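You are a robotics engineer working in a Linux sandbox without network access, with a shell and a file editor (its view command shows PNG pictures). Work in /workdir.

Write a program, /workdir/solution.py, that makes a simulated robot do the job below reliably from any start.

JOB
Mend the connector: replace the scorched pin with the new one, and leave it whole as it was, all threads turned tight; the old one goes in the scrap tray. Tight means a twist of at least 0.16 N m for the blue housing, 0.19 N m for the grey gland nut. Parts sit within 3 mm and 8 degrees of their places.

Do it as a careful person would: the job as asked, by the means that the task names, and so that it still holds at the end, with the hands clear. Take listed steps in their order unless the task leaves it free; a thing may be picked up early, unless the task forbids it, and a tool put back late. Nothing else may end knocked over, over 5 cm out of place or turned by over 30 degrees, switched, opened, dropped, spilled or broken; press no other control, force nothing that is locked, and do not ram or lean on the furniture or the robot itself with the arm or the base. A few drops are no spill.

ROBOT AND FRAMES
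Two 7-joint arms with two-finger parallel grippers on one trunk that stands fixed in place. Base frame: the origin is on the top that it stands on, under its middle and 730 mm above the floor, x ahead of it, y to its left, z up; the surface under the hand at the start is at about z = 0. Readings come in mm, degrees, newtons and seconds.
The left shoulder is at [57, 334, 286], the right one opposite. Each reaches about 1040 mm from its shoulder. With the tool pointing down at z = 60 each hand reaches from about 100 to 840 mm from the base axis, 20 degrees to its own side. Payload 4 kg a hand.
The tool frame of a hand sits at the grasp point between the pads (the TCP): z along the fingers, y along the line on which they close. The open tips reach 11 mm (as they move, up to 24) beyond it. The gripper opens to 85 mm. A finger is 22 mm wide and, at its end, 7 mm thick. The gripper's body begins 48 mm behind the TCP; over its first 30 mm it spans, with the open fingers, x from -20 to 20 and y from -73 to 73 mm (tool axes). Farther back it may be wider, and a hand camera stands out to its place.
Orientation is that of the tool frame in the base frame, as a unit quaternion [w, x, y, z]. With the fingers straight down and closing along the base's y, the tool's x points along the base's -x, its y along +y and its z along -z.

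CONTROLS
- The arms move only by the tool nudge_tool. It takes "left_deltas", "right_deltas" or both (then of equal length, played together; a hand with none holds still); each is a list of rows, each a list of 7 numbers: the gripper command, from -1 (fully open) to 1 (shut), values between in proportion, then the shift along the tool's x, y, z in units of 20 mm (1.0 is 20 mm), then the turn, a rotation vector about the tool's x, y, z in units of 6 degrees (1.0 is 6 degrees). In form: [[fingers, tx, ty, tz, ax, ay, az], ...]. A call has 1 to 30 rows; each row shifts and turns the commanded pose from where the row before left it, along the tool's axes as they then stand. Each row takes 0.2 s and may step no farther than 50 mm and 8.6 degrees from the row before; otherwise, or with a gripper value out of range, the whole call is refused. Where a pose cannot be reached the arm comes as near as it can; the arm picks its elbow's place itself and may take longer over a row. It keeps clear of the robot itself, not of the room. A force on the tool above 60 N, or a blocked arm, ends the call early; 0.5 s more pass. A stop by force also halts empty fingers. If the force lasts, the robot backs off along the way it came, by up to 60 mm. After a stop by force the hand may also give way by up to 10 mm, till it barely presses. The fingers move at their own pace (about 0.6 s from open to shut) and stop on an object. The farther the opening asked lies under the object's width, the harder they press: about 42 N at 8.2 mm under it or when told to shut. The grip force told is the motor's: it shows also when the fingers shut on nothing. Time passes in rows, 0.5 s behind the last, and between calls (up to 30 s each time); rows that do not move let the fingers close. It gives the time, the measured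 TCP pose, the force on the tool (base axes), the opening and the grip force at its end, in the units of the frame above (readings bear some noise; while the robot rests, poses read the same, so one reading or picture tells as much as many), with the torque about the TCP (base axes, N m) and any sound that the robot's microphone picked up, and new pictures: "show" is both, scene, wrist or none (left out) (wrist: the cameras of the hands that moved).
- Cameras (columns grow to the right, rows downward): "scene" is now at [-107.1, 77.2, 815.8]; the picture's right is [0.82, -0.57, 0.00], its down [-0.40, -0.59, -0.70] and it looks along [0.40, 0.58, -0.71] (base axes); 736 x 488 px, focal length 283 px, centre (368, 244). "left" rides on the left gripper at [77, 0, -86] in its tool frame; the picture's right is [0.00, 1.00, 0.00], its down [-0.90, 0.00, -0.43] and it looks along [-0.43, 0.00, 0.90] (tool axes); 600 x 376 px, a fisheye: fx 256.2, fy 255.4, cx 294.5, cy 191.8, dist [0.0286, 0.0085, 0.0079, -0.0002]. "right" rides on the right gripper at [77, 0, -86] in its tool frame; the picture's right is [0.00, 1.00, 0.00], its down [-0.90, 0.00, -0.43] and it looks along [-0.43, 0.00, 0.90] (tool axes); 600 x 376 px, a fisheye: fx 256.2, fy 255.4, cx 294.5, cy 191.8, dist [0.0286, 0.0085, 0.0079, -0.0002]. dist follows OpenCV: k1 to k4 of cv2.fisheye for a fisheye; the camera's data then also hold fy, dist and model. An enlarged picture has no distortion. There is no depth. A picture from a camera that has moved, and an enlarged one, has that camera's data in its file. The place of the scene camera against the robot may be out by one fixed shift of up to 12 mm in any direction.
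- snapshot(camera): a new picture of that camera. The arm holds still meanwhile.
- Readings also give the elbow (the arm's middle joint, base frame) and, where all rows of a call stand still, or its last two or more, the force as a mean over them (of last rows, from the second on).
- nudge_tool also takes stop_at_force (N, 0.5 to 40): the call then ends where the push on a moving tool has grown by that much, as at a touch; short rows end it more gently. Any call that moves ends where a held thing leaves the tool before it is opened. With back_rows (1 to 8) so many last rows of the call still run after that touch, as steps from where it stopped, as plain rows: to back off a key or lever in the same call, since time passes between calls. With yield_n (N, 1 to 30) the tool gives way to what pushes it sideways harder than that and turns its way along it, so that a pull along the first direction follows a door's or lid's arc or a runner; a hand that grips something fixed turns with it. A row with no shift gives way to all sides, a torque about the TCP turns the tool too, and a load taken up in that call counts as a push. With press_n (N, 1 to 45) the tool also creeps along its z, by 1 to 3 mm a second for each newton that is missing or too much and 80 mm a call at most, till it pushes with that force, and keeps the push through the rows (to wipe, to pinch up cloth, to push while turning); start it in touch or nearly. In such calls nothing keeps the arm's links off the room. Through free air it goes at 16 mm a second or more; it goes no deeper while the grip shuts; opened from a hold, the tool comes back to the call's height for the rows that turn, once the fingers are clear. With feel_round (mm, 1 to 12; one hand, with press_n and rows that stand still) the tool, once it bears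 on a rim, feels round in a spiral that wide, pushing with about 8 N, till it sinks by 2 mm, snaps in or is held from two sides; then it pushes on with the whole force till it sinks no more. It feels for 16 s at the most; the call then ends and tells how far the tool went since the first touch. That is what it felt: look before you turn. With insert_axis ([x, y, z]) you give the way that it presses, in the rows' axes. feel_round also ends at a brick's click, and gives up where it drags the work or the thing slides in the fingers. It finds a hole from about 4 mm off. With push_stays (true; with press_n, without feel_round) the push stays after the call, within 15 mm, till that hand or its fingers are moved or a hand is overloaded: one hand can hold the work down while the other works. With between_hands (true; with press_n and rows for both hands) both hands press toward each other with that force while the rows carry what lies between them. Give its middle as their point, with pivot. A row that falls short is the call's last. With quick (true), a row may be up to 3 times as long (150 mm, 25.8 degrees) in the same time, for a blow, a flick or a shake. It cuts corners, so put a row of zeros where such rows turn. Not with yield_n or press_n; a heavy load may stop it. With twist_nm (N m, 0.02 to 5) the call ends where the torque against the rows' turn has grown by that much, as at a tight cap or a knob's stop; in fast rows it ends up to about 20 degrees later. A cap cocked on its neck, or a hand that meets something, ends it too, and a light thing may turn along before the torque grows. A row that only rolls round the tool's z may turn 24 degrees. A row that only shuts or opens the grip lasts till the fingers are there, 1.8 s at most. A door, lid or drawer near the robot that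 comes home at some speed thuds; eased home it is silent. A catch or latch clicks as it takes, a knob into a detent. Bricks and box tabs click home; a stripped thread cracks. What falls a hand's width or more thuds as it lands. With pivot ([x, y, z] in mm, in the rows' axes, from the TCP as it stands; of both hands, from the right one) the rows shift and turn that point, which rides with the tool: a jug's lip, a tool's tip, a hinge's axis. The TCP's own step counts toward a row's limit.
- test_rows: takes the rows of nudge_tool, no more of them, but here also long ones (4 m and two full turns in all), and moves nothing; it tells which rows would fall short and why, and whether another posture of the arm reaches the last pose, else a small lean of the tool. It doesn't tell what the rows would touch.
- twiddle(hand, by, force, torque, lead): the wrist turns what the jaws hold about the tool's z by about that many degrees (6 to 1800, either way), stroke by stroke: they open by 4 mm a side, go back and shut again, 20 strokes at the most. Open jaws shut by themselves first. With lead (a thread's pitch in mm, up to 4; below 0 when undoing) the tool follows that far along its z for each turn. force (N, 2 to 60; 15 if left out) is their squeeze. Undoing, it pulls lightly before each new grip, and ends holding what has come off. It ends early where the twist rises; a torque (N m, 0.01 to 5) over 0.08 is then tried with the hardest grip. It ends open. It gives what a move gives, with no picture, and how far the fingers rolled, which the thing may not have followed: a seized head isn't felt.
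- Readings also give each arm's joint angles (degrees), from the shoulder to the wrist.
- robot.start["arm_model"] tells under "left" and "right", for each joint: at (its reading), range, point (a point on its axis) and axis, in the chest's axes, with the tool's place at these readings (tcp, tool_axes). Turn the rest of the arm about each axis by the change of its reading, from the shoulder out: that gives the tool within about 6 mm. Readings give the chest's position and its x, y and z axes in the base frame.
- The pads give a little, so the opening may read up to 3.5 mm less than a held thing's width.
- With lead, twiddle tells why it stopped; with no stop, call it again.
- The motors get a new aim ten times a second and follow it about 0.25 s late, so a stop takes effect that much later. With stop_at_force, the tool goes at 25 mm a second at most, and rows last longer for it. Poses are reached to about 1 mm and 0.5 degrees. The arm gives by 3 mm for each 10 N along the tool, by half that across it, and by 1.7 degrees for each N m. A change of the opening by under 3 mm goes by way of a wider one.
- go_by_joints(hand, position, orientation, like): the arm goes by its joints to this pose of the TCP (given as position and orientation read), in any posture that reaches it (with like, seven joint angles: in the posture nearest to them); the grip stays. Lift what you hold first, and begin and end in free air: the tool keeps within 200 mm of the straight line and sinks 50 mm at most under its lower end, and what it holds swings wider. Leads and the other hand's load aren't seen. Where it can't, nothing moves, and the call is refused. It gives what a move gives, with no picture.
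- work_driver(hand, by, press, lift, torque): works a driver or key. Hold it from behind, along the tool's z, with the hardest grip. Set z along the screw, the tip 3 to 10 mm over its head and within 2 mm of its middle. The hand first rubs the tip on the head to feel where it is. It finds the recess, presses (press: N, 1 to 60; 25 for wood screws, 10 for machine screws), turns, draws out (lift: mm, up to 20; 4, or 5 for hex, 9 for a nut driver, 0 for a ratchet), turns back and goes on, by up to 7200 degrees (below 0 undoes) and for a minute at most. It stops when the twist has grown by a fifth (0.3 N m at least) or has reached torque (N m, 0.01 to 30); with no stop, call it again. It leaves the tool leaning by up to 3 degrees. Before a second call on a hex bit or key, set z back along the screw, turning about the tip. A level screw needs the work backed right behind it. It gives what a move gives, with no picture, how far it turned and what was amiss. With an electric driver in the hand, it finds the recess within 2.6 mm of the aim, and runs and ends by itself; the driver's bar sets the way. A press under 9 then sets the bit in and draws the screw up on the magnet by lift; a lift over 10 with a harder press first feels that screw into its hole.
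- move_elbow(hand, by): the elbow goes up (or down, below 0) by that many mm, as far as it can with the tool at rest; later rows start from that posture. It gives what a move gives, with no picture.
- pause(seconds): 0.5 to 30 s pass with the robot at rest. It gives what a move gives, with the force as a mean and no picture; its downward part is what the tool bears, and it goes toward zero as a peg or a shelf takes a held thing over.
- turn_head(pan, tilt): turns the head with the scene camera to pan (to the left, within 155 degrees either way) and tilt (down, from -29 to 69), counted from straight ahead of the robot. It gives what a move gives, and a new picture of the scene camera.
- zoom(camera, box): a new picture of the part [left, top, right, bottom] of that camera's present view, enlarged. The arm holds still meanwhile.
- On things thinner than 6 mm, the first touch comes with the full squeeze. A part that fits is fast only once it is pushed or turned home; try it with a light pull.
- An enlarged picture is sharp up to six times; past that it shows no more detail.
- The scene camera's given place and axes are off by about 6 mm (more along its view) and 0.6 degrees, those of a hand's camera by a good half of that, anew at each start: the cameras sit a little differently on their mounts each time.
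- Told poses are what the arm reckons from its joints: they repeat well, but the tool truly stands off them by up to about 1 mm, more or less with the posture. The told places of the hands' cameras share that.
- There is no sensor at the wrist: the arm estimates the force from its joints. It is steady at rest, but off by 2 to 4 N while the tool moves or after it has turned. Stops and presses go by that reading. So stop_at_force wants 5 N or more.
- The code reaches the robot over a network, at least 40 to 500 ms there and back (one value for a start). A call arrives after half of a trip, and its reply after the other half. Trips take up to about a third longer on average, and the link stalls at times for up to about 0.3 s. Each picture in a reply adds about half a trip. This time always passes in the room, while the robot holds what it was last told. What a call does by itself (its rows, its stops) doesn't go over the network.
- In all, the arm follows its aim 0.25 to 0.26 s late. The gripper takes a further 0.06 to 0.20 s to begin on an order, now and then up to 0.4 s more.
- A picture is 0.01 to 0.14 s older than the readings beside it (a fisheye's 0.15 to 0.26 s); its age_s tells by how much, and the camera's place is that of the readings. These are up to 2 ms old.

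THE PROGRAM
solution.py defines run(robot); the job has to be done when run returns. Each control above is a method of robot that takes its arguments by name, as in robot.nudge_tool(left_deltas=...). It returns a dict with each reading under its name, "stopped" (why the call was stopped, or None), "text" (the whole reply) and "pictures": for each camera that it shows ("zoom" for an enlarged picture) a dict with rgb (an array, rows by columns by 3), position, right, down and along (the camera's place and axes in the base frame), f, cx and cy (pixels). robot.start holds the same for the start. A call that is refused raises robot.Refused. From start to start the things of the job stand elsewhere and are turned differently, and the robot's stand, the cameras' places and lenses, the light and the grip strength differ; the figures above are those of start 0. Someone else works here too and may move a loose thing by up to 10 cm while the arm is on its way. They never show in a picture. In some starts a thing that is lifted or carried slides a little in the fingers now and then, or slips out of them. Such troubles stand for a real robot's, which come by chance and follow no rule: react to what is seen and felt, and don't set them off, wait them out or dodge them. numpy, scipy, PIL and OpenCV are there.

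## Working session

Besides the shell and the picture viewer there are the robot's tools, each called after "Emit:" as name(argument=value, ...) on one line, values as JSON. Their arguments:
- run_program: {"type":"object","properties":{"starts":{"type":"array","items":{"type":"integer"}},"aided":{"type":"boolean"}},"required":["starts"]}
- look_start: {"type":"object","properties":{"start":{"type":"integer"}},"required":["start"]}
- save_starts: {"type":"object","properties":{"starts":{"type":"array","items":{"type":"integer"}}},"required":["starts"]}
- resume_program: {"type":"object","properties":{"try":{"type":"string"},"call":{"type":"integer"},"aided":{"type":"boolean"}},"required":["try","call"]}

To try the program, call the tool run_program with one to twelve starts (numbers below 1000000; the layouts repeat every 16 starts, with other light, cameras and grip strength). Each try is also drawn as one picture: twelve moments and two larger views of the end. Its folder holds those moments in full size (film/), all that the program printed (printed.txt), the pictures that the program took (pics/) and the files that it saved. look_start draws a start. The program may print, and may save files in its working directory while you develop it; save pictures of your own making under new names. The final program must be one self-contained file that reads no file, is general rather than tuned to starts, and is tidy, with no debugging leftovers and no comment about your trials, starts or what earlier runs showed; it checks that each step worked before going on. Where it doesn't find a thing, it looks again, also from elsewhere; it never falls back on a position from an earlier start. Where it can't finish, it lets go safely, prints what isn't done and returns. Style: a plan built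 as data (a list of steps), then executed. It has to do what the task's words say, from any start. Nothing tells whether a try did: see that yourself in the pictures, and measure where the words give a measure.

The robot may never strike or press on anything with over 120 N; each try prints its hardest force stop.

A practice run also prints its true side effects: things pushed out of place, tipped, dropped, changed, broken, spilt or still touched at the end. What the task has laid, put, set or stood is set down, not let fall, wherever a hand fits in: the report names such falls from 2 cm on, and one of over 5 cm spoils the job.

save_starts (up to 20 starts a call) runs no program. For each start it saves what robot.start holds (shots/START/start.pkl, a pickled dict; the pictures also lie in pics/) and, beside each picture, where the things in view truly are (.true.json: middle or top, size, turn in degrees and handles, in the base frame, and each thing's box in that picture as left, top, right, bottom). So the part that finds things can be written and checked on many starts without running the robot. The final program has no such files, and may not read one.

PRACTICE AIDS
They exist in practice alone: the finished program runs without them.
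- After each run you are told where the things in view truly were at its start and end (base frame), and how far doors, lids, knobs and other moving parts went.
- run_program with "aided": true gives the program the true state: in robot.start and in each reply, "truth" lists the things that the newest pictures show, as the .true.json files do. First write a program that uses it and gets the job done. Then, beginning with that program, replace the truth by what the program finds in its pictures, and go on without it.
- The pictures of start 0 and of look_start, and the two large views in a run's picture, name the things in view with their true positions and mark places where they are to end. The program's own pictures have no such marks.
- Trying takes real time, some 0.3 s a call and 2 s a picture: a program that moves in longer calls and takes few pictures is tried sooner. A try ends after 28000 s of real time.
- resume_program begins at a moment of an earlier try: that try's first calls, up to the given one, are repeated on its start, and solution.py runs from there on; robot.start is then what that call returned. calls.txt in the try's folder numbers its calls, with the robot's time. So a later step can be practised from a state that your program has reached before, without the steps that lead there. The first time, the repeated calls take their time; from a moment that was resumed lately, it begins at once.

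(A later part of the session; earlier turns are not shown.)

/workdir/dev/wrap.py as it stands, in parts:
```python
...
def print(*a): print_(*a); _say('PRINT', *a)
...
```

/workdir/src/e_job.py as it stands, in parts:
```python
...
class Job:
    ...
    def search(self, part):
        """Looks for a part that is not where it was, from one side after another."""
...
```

```bash
cd /workdir; grep -n 'T steel holder' runs/027_start3/log.txt | head -20; awk '/STEP screw the housing tight/{f=1} f' runs/027_start3/log.txt | grep -v 'scan\|T new\|T blue pin\|T green\|T red\|T black\|T white\|shroud' | cut -c1-250 | head -60
```

```text
89:      T steel holder [397.0, 550.0, 28.0] 56.0 0 [10.0, 46.0]
599:      T steel holder [397.0, 550.0, 28.0] 51.0 0 [10.0, 46.0]
STEP screw the housing tight
#351 move<fly_over<hover<surround<tighten_housing t=601 p=[396.2, 550.3, 188.7] yaw=-136 pit=-0.0 f=[1.0, -1.0, -1.0] w=72.4 j=[-29, 20, 4, -8] 
#352 move<fly_over<hover<surround<tighten_housing t=606 p=[395.9, 550.3, 189.2] yaw=-6 pit=0.0 f=[4.0, 4.0, 2.0] w=72.4 j=[-6, 22, 36, -124] 
#353 look<remeasure<hover<surround<tighten_housin zoom 
      fit HOUSING x3 q=0.89 at=[396.2, 550.3, 71.1] yaw=-95.6 lean=0.0 hand=[-0.1, 0.0, 117.8]
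#354 fingers<surround<tighten_housing t=607 p=[396.4, 550.3, 189.2] yaw=-7 pit=0.0 f=[4.0, 3.0, 2.0] w=72.4 j=[-6, 22, 36, -124] 
#355 move<surround<tighten_housing t=608 p=[397.4, 550.0, 189.3] yaw=-7 pit=0.0 f=[4.0, 4.0, 1.0] w=72.4 j=[-6, 22, 35, -124] 
#356 feel<lower<surround<tighten_housing t=611 p=[396.6, 550.1, 123.1] yaw=-7 pit=0.1 f=[1.0, -1.0, -1.0] w=72.4 j=[-10, 28, 31, -120] 
#357 fingers<tighten_housing t=613 p=[397.0, 550.7, 123.5] yaw=-7 pit=0.0 f=[1.0, -0.0, 2.0] w=54.7 j=[-10, 28, 31, -120] 
      T blue housing [397.0, 550.0, 110.0] 175.0 0 [70.0, 149.0]
#358 twist<tighten_housing t=619 p=[395.7, 551.3, 121.6] yaw=-221 pit=-0.2 f=[-6.0, -1.0, 1.0] w=54.7 j=[-52, 29, -26, 56] 
#359 twist<tighten_housing t=620 p=[395.7, 551.3, 121.6] yaw=-223 pit=-0.2 f=[-4.0, 2.0, 3.0] w=54.7 j=[-52, 29, -26, 58] 
#360 fingers<wind<tighten_housing t=622 p=[395.6, 551.3, 121.5] yaw=-223 pit=-0.2 f=[-0.0, 0.0, 0.0] w=72.4 j=[-52, 29, -26, 58] 
#361 move<wind<tighten_housing t=628 p=[396.4, 550.1, 120.0] yaw=-8 pit=-0.2 f=[4.0, 3.0, 3.0] w=72.4 j=[-9, 29, 32, -116] 
#362 move<wind<tighten_housing t=629 p=[396.5, 550.3, 119.8] yaw=-6 pit=-0.2 f=[3.0, 3.0, 3.0] w=72.4 j=[-9, 29, 33, -118] 
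#363 fingers<tighten_housing t=631 p=[396.6, 550.5, 120.1] yaw=-6 pit=-0.2 f=[2.0, 6.0, 3.0] w=54.7 j=[-9, 29, 33, -118] 
      T blue housing [397.0, 550.0, 108.0] -42.0 0 [69.0, 147.0]
#364 twist<tighten_housing t=638 p=[395.9, 551.1, 118.0] yaw=-221 pit=-0.3 f=[-7.0, -1.0, -1.0] w=54.7 j=[-51, 29, -25, 56] 
#365 twist<tighten_housing t=639 p=[396.0, 551.1, 118.0] yaw=-223 pit=-0.3 f=[-3.0, 2.0, 2.0] w=54.7 j=[-52, 30, -26, 58] 
#366 fingers<wind<tighten_housing t=640 p=[397.2, 549.9, 117.4] yaw=-223 pit=-0.3 f=[-0.0, 0.0, 0.0] w=72.1 j=[-51, 30, -26, 58] 
#367 move<wind<tighten_housing t=646 p=[397.3, 550.7, 117.8] yaw=-8 pit=0.1 f=[5.0, 2.0, 1.0] w=72.1 j=[-9, 29, 33, -116] 
#368 move<wind<tighten_housing t=647 p=[397.2, 550.7, 117.6] yaw=-7 pit=0.1 f=[5.0, 1.0, 1.0] w=72.1 j=[-9, 29, 33, -117] 
#369 settle<wind<tighten_housing t=648 p=[396.2, 550.0, 117.1] yaw=-7 pit=0.1 f=[5.0, 1.0, 3.0] w=72.1 j=[-9, 29, 33, -117] 
#370 fingers<tighten_housing t=650 p=[396.3, 550.4, 117.4] yaw=-7 pit=0.1 f=[3.0, 3.0, 2.0] w=54.4 j=[-9, 29, 33, -117] 
      T blue housing [397.0, 550.0, 106.0] 101.0 0 [67.0, 145.0]
#371 twist<tighten_housing t=657 p=[396.4, 550.7, 115.7] yaw=-221 pit=-0.0 f=[-4.0, 1.0, 2.0] w=54.4 j=[-52, 30, -26, 56] 
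#372 twist<tighten_housing t=658 p=[396.4, 550.7, 115.6] yaw=-223 pit=-0.0 f=[-0.0, 0.0, 3.0] w=54.4 j=[-52, 30, -26, 58] 
#373 fingers<wind<tighten_housing t=659 p=[396.1, 549.8, 114.3] yaw=-223 pit=-0.0 f=[-0.0, -1.0, -0.0] w=72.4 j=[-52, 30, -26, 58] 
#374 move<wind<tighten_housing t=665 p=[396.3, 549.4, 114.9] yaw=-8 pit=0.1 f=[3.0, 1.0, 2.0] w=72.4 j=[-9, 29, 33, -116] 
#375 move<wind<tighten_housing t=666 p=[396.3, 549.5, 114.8] yaw=-6 pit=0.2 f=[3.0, 1.0, 1.0] w=72.4 j=[-9, 29, 33, -117] 
#376 settle<wind<tighten_housing t=668 p=[396.5, 550.8, 114.4] yaw=-6 pit=0.1 f=[3.0, 1.0, 2.0] w=72.4 j=[-9, 30, 33, -117] 
      T blue housing [397.0, 550.0, 106.0] 59.0 0 [67.0, 145.0]
#377 twiddle<twist_tight<tighten_housing t=673 p=[396.4, 550.6, 114.0] yaw=-46 pit=0.2 f=[2.0, -0.0, 0.0] w=67.3 j=[-14, 28, 25, -83] fingers rolled: 40.0 | strokes: 1
      T blue housing [397.0, 550.0, 105.0] 24.0 0 [66.0, 144.0]
      T steel holder [397.0, 550.0, 28.0] 51.0 0 [10.0, 46.0]
#378 twiddle<twist_tight<tighten_housing t=686 p=[396.2, 550.9, 113.9] yaw=-80 pit=0.2 f=[-0.0, 0.0, -0.0] w=66.3 j=[-21, 27, 17, -55] fingers rolled: 21.0 | strokes: 2 | stopped: the twist at the wrist rose to the torque asked for
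#379 fingers<twist_tight<tighten_housing t=687 p=[396.2, 551.0, 114.0] yaw=-80 pit=0.2 f=[-0.0, 0.0, -0.0] w=72.4 j=[-21, 27, 17, -55] 
#380 move<fly_over<hover<twist_tight<tighten_hous t=688 p=[396.4, 551.4, 184.4] yaw=-80 pit=0.2 f=[1.0, 2.0, -2.0] w=72.4 j=[-18, 21, 19, -58] 
#381 look<remeasure<hover<twist_tight<tighten_hou zoom 
      fit HOUSING x3 q=0.89 at=[396.0, 550.3, 65.6] yaw=-95.6 lean=0.0 hand=[-0.9, -0.4, 118.7]
STEP screw the gland nut tight
#382 move<fly_over<hover<surround<tighten_nut t=692 p=[395.7, 550.7, 183.7] yaw=-6 pit=0.1 f=[3.0, 2.0, 1.0] w=72.4 j=[-5, 23, 37, -123] 
#383 look<remeasure<hover<surround<tighten_nut zoom 
      fit HOUSING x3 q=0.89 at=[396.1, 550.4, 65.7] yaw=-95.6 lean=0.0 hand=[-0.7, -0.3, 118.0]
#384 fingers<surround<tighten_nut t=694 p=[395.9, 550.7, 184.6] yaw=-6 pit=0.2 f=[3.0, 2.0, 1.0] w=52.4 j=[-5, 23, 37, -123] 
#385 move<surround<tighten_nut t=694 p=[395.9, 550.7, 184.5] yaw=-6 pit=0.2 f=[3.0, 3.0, 0.0] w=52.4 j=[-5, 23, 37, -123] 
#386 feel<lower<surround<tighten_nut t=696 p=[396.1, 550.2, 158.5] yaw=-6 pit=0.2 f=[1.0, -0.0, 1.0] w=52.4 j=[-6, 25, 36, -121] 
#387 twiddle<twist_tight<tighten_nut t=708 p=[396.0, 550.7, 158.8] yaw=-14 pit=0.2 f=[1.0, -0.0, -0.0] w=51.7 j=[-8, 25, 34, -114] fingers rolled: 2.0 | strokes: 2 | stopped: the twist at the wrist rose to the torque asked for
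#388 fingers<twist_tight<tighten_nut t=709 p=[396.0, 550.7, 158.8] yaw=-14 pit=0.2 f=[1.0, -0.0, 0.0] w=72.4 j=[-8, 25, 34, -114] 
#389 move<fly_over<hover<twist_tight<tighten_nut t=711 p=[396.3, 550.8, 183.7] yaw=-14 pit=0.2 f=[0.0, -0.0, -1.0] w=72.4 j=[-6, 22, 36, -116] 
#390 look<remeasure<hover<twist_tight<tighten_nut zoom 
      fit HOUSING x3 q=0.87 at=[395.7, 550.2, 65.7] yaw=-95.6 lean=0.0 hand=[-0.2, -0.7, 117.9]
STEP stand clear
#391 move<stand_clear t=713 p=[395.8, 550.8, 289.8] yaw=-14 pit=0.2 f=[-1.0, -1.0, -2.0] w=72.4 j=[-3, 15, 38, -121] 
PRINT The connector is mended and the scorched pin lies in the scrap tray.
END
```

```bash
cd /workdir && sed -n 62,96p runs/027_start3/log.txt | grep -v 'scan' | cut -c1-210; echo; grep -n -B12 -A22 'held thing left the tool' runs/027_start3/log.txt | grep -v scan | tail -44 | cut -c1-200
```

```text
      T blue housing [399.0, 548.0, 112.0] -74.0 0 [73.0, 151.0]
#44 twist<unscrew<take<park t=99 p=[397.6, 548.1, 126.3] yaw=-6 pit=-0.1 f=[5.0, 2.0, 0.0] w=54.4 j=[-6, 29, 37, -117] 
      T blue housing [399.0, 548.0, 121.0] -74.0 0 [82.0, 160.0]
#45 feel<unscrew<take<park t=102 p=[398.4, 548.2, 135.0] yaw=-6 pit=-0.2 f=[0.0, -1.0, -0.0] w=54.4 j=[-5, 28, 38, -117] 
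FAULT slip ('housing', True) 54
      T blue housing [399.0, 548.0, 111.0] -79.0 0 [72.0, 150.0]
#48 feel<take<park t=108 p=[397.1, 547.2, 211.5] yaw=-6 pit=-0.2 f=[-0.0, -1.0, -2.0] w=0.0 j=[-1, 21, 42, -123] 
#49 check_grip<take<park t=110 p=[397.1, 547.2, 211.5] yaw=-6 pit=-0.2 f=[-0.0, -1.0, -2.0] w=0.0 j=[-1, 21, 42, -123] 
PRINT unscrew the housing and set it aside: the housing slipped out of the fingers
#50 feel<recover t=111 p=[396.8, 547.2, 216.3] yaw=-6 pit=-0.2 f=[-0.0, 0.0, -0.0] w=0.0 j=[-1, 20, 42, -124] 
#51 feel<rise<overview<search<park t=112 p=[396.9, 547.2, 223.0] yaw=-6 pit=-0.2 f=[-1.0, 1.0, 0.0] w=0.0 j=[-1, 20, 42, -124] 
#52 move<fly_over<overview<search<park t=116 p=[398.3, 547.3, 223.3] yaw=-137 pit=-0.3 f=[-6.0, -2.0, 0.0] w=0.0 j=[-21, 17, 14, -5] 
#53 fingers<overview<search<park t=118 p=[398.3, 547.3, 223.2] yaw=-136 pit=-0.3 f=[-6.0, -2.0, 0.0] w=85.3 j=[-21, 17, 14, -5] 
#54 look<search<park zoom 
      fit HOUSING x3 q=0.89 at=[398.1, 547.5, 71.3] yaw=43.7 lean=0.0 hand=[0.5, -0.6, 151.5]
#55 move<fly_over<hover<grasp<take t=123 p=[398.4, 547.5, 187.0] yaw=-266 pit=0.1 f=[-5.0, -2.0, 1.0] w=85.3 j=[-42, 21, -12, 113] 
#56 fingers<hover<grasp<take<park t=124 p=[398.4, 547.5, 187.1] yaw=-266 pit=0.1 f=[-5.0, -2.0, 1.0] w=72.1 j=[-42, 21, -12, 113] 
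#57 look<remeasure<hover<grasp<take<park zoom 
      fit HOUSING x3 q=0.92 at=[398.5, 548.0, 71.2] yaw=43.7 lean=0.0 hand=[-1.4, -0.8, 115.8]
#58 move<grasp<take<park t=125 p=[398.4, 547.5, 187.0] yaw=-266 pit=0.1 f=[-5.0, -2.0, 1.0] w=72.1 j=[-42, 21, -12, 113] 
#59 feel<lower<grasp<take<park t=128 p=[398.3, 547.6, 123.1] yaw=-266 pit=0.1 f=[2.0, 1.0, -0.0] w=72.1 j=[-41, 27, -11, 111] 
#60 fingers<grasp<take<park t=130 p=[398.6, 547.7, 123.2] yaw=-266 pit=0.1 f=[1.0, 2.0, -0.0] w=54.4 j=[-41, 27, -11, 111] 
      T black cord clamp [397.0, 551.0, 119.0] 54.0 0 [109.0, 128.0]
      T blue shroud [397.0, 550.0, 49.0] 56.0 0 [24.0, 74.0]
      T blue housing [397.0, 551.0, 113.0] 114.0 0 [74.0, 152.0]
      T steel holder [397.0, 550.0, 28.0] 56.0 0 [10.0, 46.0]
#61 twist<unscrew<take<park t=137 p=[398.5, 548.6, 124.4] yaw=-49 pit=0.1 f=[0.0, 0.0, 0.0] w=53.7 j=[0, 32, 47, -67] 
      T blue housing [395.0, 548.0, 115.0] 157.0 0 [76.0, 154.0]
#62 twist<unscrew<take<park t=139 p=[397.9, 547.8, 126.6] yaw=-6 pit=0.3 f=[4.0, 3.0, 1.0] w=53.7 j=[6, 36, 59, -102] 
      T blue housing [396.0, 548.0, 123.0] 157.0 0 [84.0, 162.0]
#63 feel<unscrew<take<park t=142 p=[398.8, 548.2, 134.8] yaw=-6 pit=0.3 f=[-0.0, 0.0, -1.0] w=53.7 j=[7, 35, 59, -103] 
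      T blue housing [396.0, 548.0, 186.0] 157.0 0 [147.0, 225.0]
#64 feel<take<park t=145 p=[398.5, 547.7, 197.2] yaw=-6 pit=0.2 f=[0.0, -0.0, -1.0] w=53.7 j=[11, 30, 65, -109] 

503-      fit HOUSING x1 q=0.96 at=[515.5, 637.7, 8.6] yaw=0.0 lean=0.0 hand=[0.7, -0.8, 115.4]
504-#318 move<grasp<take<install t=552 p=[514.8, 637.2, 124.3] yaw=-136 pit=0.2 f=[0.0, 0.0, 0.0] w=72.1 j=[-31, 41, 4, -6] 
505-#319 feel<lower<grasp<take<install t=556 p=[515.6, 636.7, 60.0] yaw=-136 pit=0.0 f=[-2.0, -0.0, 1.0] w=72.1 j=[-31, 47, 4, -6] 
506-#320 settle<grasp<take<install t=557 p=[515.8, 638.2, 59.9] yaw=-136 pit=0.2 f=[-1.0, 0.0, 2.0] w=72.1 j=[-31, 47, 4, -6] 
507-#321 settle<grasp<take<install t=558 p=[515.3, 637.7, 59.9] yaw=-136 pit=0.2 f=[-0.0, 1.0, 2.0] w=72.1 j=[-31, 47, 4, -6] 
508-#322 fingers<grasp<take<install t=559 p=[515.4, 637.7, 60.1] yaw=-136 pit=0.0 f=[0.0, 1.0, 2.0] w=53.7 j=[-31, 47, 4, -6] 
509-      T blue housing [517.0, 637.0, 65.0] 31.0 0 [26.0, 104.0]
510-#323 feel<take<install t=561 p=[515.5, 637.3, 76.0] yaw=-136 pit=0.2 f=[-1.0, -1.0, -1.0] w=53.7 j=[-32, 45, 3, -7] 
511-#324 look<check_hold<take<install zoom 
512-      T blue housing [501.0, 651.0, 49.0] 29.0 0 [10.0, 88.0]
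513-      fit HOUSING x1 q=0.90 at=[516.2, 637.3, 25.3] yaw=0.1 lean=0.0 hand=[0.7, -0.4, 50.3]
514:#325 move<fly_over<put<install t=564 p=[515.2, 637.5, 191.2] yaw=-136 pit=0.2 f=[-0.0, 0.0, 0.0] w=0.0 j=[-32, 37, 3, -7] heard: thud | stopped in row 10 (left hand): the held thing left the tool
515:PRINT put back the housing: stopped in row 10 (left hand): the held thing left the tool; the commanded pose is now the measured one
516-#326 check_grip<recover t=566 p=[515.3, 637.5, 191.1] yaw=-136 pit=0.2 f=[-1.0, 0.0, 0.0] w=0.0 j=[-32, 37, 3, -7] 
517-PRINT   the housing slipped out of the fingers
518-#327 feel<recover t=567 p=[515.7, 637.4, 195.8] yaw=-136 pit=0.2 f=[-1.0, 0.0, -2.0] w=0.0 j=[-32, 37, 3, -7] 
519-#328 feel<rise<overview<search<install t=568 p=[515.3, 637.0, 223.9] yaw=-136 pit=0.2 f=[-0.0, -1.0, -1.0] w=0.0 j=[-32, 36, 3, -7] 
520-#329 fingers<overview<search<install t=570 p=[515.5, 637.2, 223.4] yaw=-136 pit=0.2 f=[0.0, -1.0, -0.0] w=84.7 j=[-32, 36, 3, -7] 
521-#330 look<search<install zoom 
523-      fit HOUSING x3 q=0.89 at=[499.5, 650.7, 8.6] yaw=0.0 lean=0.0 hand=[-2.6, -22.0, 214.3]
524-#331 move<fly_over<hover<grasp<take t=573 p=[499.4, 650.7, 123.6] yaw=-136 pit=0.2 f=[1.0, -2.0, 1.0] w=84.7 j=[-34, 41, 3, -4] 
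525-#332 fingers<hover<grasp<take<install t=574 p=[499.4, 650.6, 123.5] yaw=-136 pit=0.2 f=[1.0, -1.0, 1.0] w=72.1 j=[-34, 41, 3, -4] 
526-#333 look<remeasure<hover<grasp<take<install zoom 
528-      fit HOUSING x1 q=0.98 at=[500.0, 651.1, 8.6] yaw=0.0 lean=0.0 hand=[0.5, -0.7, 114.5]
529-#334 move<grasp<take<install t=575 p=[499.5, 650.6, 123.6] yaw=-136 pit=0.2 f=[1.0, -2.0, 1.0] w=72.1 j=[-34, 41, 3, -4] 
530-#335 feel<lower<grasp<take<install t=578 p=[499.6, 650.9, 59.5] yaw=-136 pit=0.2 f=[1.0, 0.0, -0.0] w=72.1 j=[-34, 46, 3, -4] 
531-#336 fingers<grasp<take<install t=580 p=[499.7, 651.0, 59.9] yaw=-136 pit=0.2 f=[0.0, 0.0, -1.0] w=53.0 j=[-34, 46, 3, -4] 
532-      T blue housing [501.0, 651.0, 65.0] 29.0 0 [26.0, 104.0]
533-#337 feel<take<install t=581 p=[499.6, 650.7, 76.3] yaw=-136 pit=0.2 f=[0.0, -0.0, 1.0] w=53.0 j=[-34, 45, 3, -4] 
534-#338 look<check_hold<take<install zoom 
535-      T blue housing [501.0, 651.0, 181.0] 29.0 0 [142.0, 220.0]
536-      fit HOUSING x1 q=0.92 at=[499.7, 650.7, 25.5] yaw=0.1 lean=0.0 hand=[0.7, -0.4, 50.3]
537-#339 move<fly_over<put<install t=584 p=[499.5, 650.8, 192.0] yaw=-136 pit=0.2 f=[-0.0, -1.0, 0.0] w=53.0 j=[-33, 36, 4, -5] 
```

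```bash
cd /workdir && cp -r src src_v1 && python3 - <<'E'
import re,glob,collections,numpy as np
Q=collections.defaultdict(list)
for f in glob.glob('runs/02[457]_*/log.txt'):
    ctx=''
    for l in open(f):
        m=re.match(r'#\d+ (\S+)',l)
        if m: ctx='<'.join(m.group(1).split('<')[1:3])
        m=re.search(r'fit (\w+) x(\d+) q=([\d.]+)',l)
        if m: Q[m.group(1),ctx].append(float(m.group(3)))
for k,v in sorted(Q.items()): print(k,len(v),np.round(np.percentile(v,[0,5,50]),2))
E
grep -n -B14 -A10 'did not close on the keeper' runs/027_start1/log.txt | grep -v scan | cut -c1-170; python3 -c "
import json,glob
p=sorted(glob.glob('runs/027_start1/pics/*zoom*.png'));print(len(p),p[:2])
import cv2;print({cv2.imread(x).shape for x in p})"
```

```text
('BASE', 'check_hold<put') 85 [0.75 0.78 0.86]
('BASE', 'remeasure<hover') 74 [0.21 0.84 0.92]
('BASE', 'remeasure<put') 60 [0.73 0.79 0.92]
('HOUSING', 'check_hold<put') 82 [0.83 0.86 0.92]
('HOUSING', 'check_hold<take') 41 [0.89 0.89 0.94]
('HOUSING', 'find_connector') 20 [0.95 0.95 0.98]
('HOUSING', 'remeasure<hover') 133 [0.81 0.85 0.9 ]
('HOUSING', 'remeasure<put') 40 [0.84 0.9  0.94]
('HOUSING', 'search<install') 5 [0.82 0.83 0.89]
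('HOUSING', 'search<park') 4 [0.87 0.87 0.91]
('KEEPER', 'check_hold<put') 80 [0.83 0.93 0.97]
('KEEPER', 'check_hold<take') 40 [0.87 0.94 0.97]
('KEEPER', 'remeasure<hover') 49 [0.91 0.94 0.96]
('KEEPER', 'remeasure<put') 40 [0.92 0.93 0.96]
('KEEPER', 'search<hover') 1 [0.99 0.99 0.99]
('KEEPER', 'search<install') 4 [0.85 0.85 0.87]
('KEEPER', 'search<park') 4 [0.89 0.89 0.91]
('LINER', 'check_hold<put') 82 [0.87 0.9  0.93]
('LINER', 'check_hold<take') 40 [0.86 0.88 0.93]
('LINER', 'remeasure<hover') 48 [0.67 0.75 0.89]
('LINER', 'remeasure<put') 40 [0.86 0.88 0.94]
('LINER', 'search<hover') 2 [0.81 0.81 0.82]
('LINER', 'search<install') 4 [0.87 0.87 0.89]
('LINER', 'search<park') 4 [0.82 0.82 0.83]
('NEW_PIN', 'check_hold<put') 46 [0.88 0.89 0.96]
('NEW_PIN', 'check_hold<take') 20 [0.92 0.93 0.94]
('NEW_PIN', 'remeasure<hover') 25 [0.59 0.72 0.94]
('NEW_PIN', 'remeasure<put') 20 [0.97 0.98 0.98]
('NEW_PIN', 'remeasure<survey') 21 [0.61 0.91 0.94]
('NEW_PIN', 'search<hover') 1 [0.91 0.91 0.91]
('NEW_PIN', 'search<install') 4 [0.92 0.92 0.92]
('OLD_PIN', 'check_hold<scrap') 20 [0.79 0.95 0.98]
('OLD_PIN', 'check_hold<take') 20 [0.78 0.91 0.96]
('OLD_PIN', 'remeasure<hover') 24 [0.95 0.95 0.96]
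('OLD_PIN', 'search<take') 4 [0.95 0.95 0.97]
('mix', 'find_base<hover') 2 [0.88 0.88 0.88]
('mix', 'tell_pins') 20 [0.85 0.87 0.94]
343-      fit NEW_PIN x1 q=0.99 at=[401.5, 534.6, 32.0] yaw=-77.6 lean=0.0 hand=[-1.1, -2.1, 101.2]
344-STEP put back the pin keeper
345-#218 move<fly_over<hover<grasp<take t=390 p=[409.3, 659.5, 132.6] yaw=-137 pit=-0.1 f=[0.0, -1.0, -1.0] w=22.5 j=[-43, 33, 0, 1] 
346-#219 fingers<hover<grasp<take<install t=391 p=[409.3, 659.5, 132.7] yaw=-137 pit=-0.1 f=[0.0, -1.0, -1.0] w=24.3 j=[-43, 33, 0, 1] 
347-#220 look<remeasure<hover<grasp<take<install zoom 
349-      fit KEEPER x1 q=0.95 at=[409.5, 659.8, 10.5] yaw=-78.4 lean=0.0 hand=[1.9, -0.9, 122.0]
350-#221 move<grasp<take<install t=392 p=[409.3, 659.5, 132.7] yaw=-137 pit=-0.1 f=[0.0, -1.0, -1.0] w=24.3 j=[-43, 33, 0, 1] 
351-      T red pin keeper [494.0, 710.0, 24.0] 70.0 0 [10.0, 37.0]
352-#222 feel<lower<grasp<take<install t=396 p=[408.7, 658.6, 52.5] yaw=-137 pit=-0.2 f=[0.0, 1.0, 2.0] w=24.3 j=[-43, 41, 0, 1] 
353-#223 settle<grasp<take<install t=397 p=[409.2, 659.6, 52.8] yaw=-137 pit=-0.1 f=[0.0, 1.0, -1.0] w=24.3 j=[-44, 41, 0, 0] 
354-#224 fingers<grasp<take<install t=398 p=[409.2, 659.6, 52.8] yaw=-137 pit=-0.1 f=[0.0, 1.0, 0.0] w=0.0 j=[-44, 41, 0, 0] 
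355-#225 fingers<grasp<take<install t=399 p=[409.2, 659.6, 52.8] yaw=-137 pit=-0.1 f=[-0.0, 1.0, 1.0] w=24.0 j=[-44, 41, 0, 0] 
356-#226 move<grasp<take<install t=400 p=[409.7, 659.7, 77.9] yaw=-137 pit=-0.1 f=[0.0, 2.0, -1.0] w=24.0 j=[-44, 38, 0, 0] 
357:PRINT put back the pin keeper: the fingers did not close on the keeper
358-#227 feel<recover t=401 p=[409.8, 659.4, 83.4] yaw=-137 pit=-0.1 f=[0.0, 0.0, 1.0] w=24.0 j=[-44, 38, 0, 0] 
359-#228 look<remeasure<hover<grasp<take<install zoom 
361-#229 feel<rise<overview<search<hover t=408 p=[409.4, 660.2, 223.9] yaw=-137 pit=-0.1 f=[-1.0, -1.0, -1.0] w=24.0 j=[-43, 27, 0, 1] 
362-#230 move<fly_over<overview<search<hover t=408 p=[409.6, 659.8, 223.9] yaw=-140 pit=0.1 f=[0.0, -2.0, 2.0] w=24.0 j=[-43, 27, 0, 2] 
363-#231 fingers<overview<search<hover<grasp t=410 p=[409.6, 660.1, 223.4] yaw=-140 pit=-0.0 f=[-0.0, -2.0, 0.0] w=85.2 j=[-43, 27, 0, 2] 
364-#232 look<search<hover<grasp<take<install zoom 
366-      fit KEEPER x3 q=0.99 at=[493.5, 708.4, 9.4] yaw=40.1 lean=0.0 hand=[96.9, 18.2, 213.6]
367-#233 move<fly_over<hover<grasp<take t=417 p=[493.1, 708.4, 122.1] yaw=-110 pit=-0.2 f=[-0.0, -1.0, 1.0] w=85.2 j=[-37, 45, 7, -24] 
72 ['runs/027_start1/pics/007_zoom.png', 'runs/027_start1/pics/010_zoom.png']
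{(600, 600, 3)}
```

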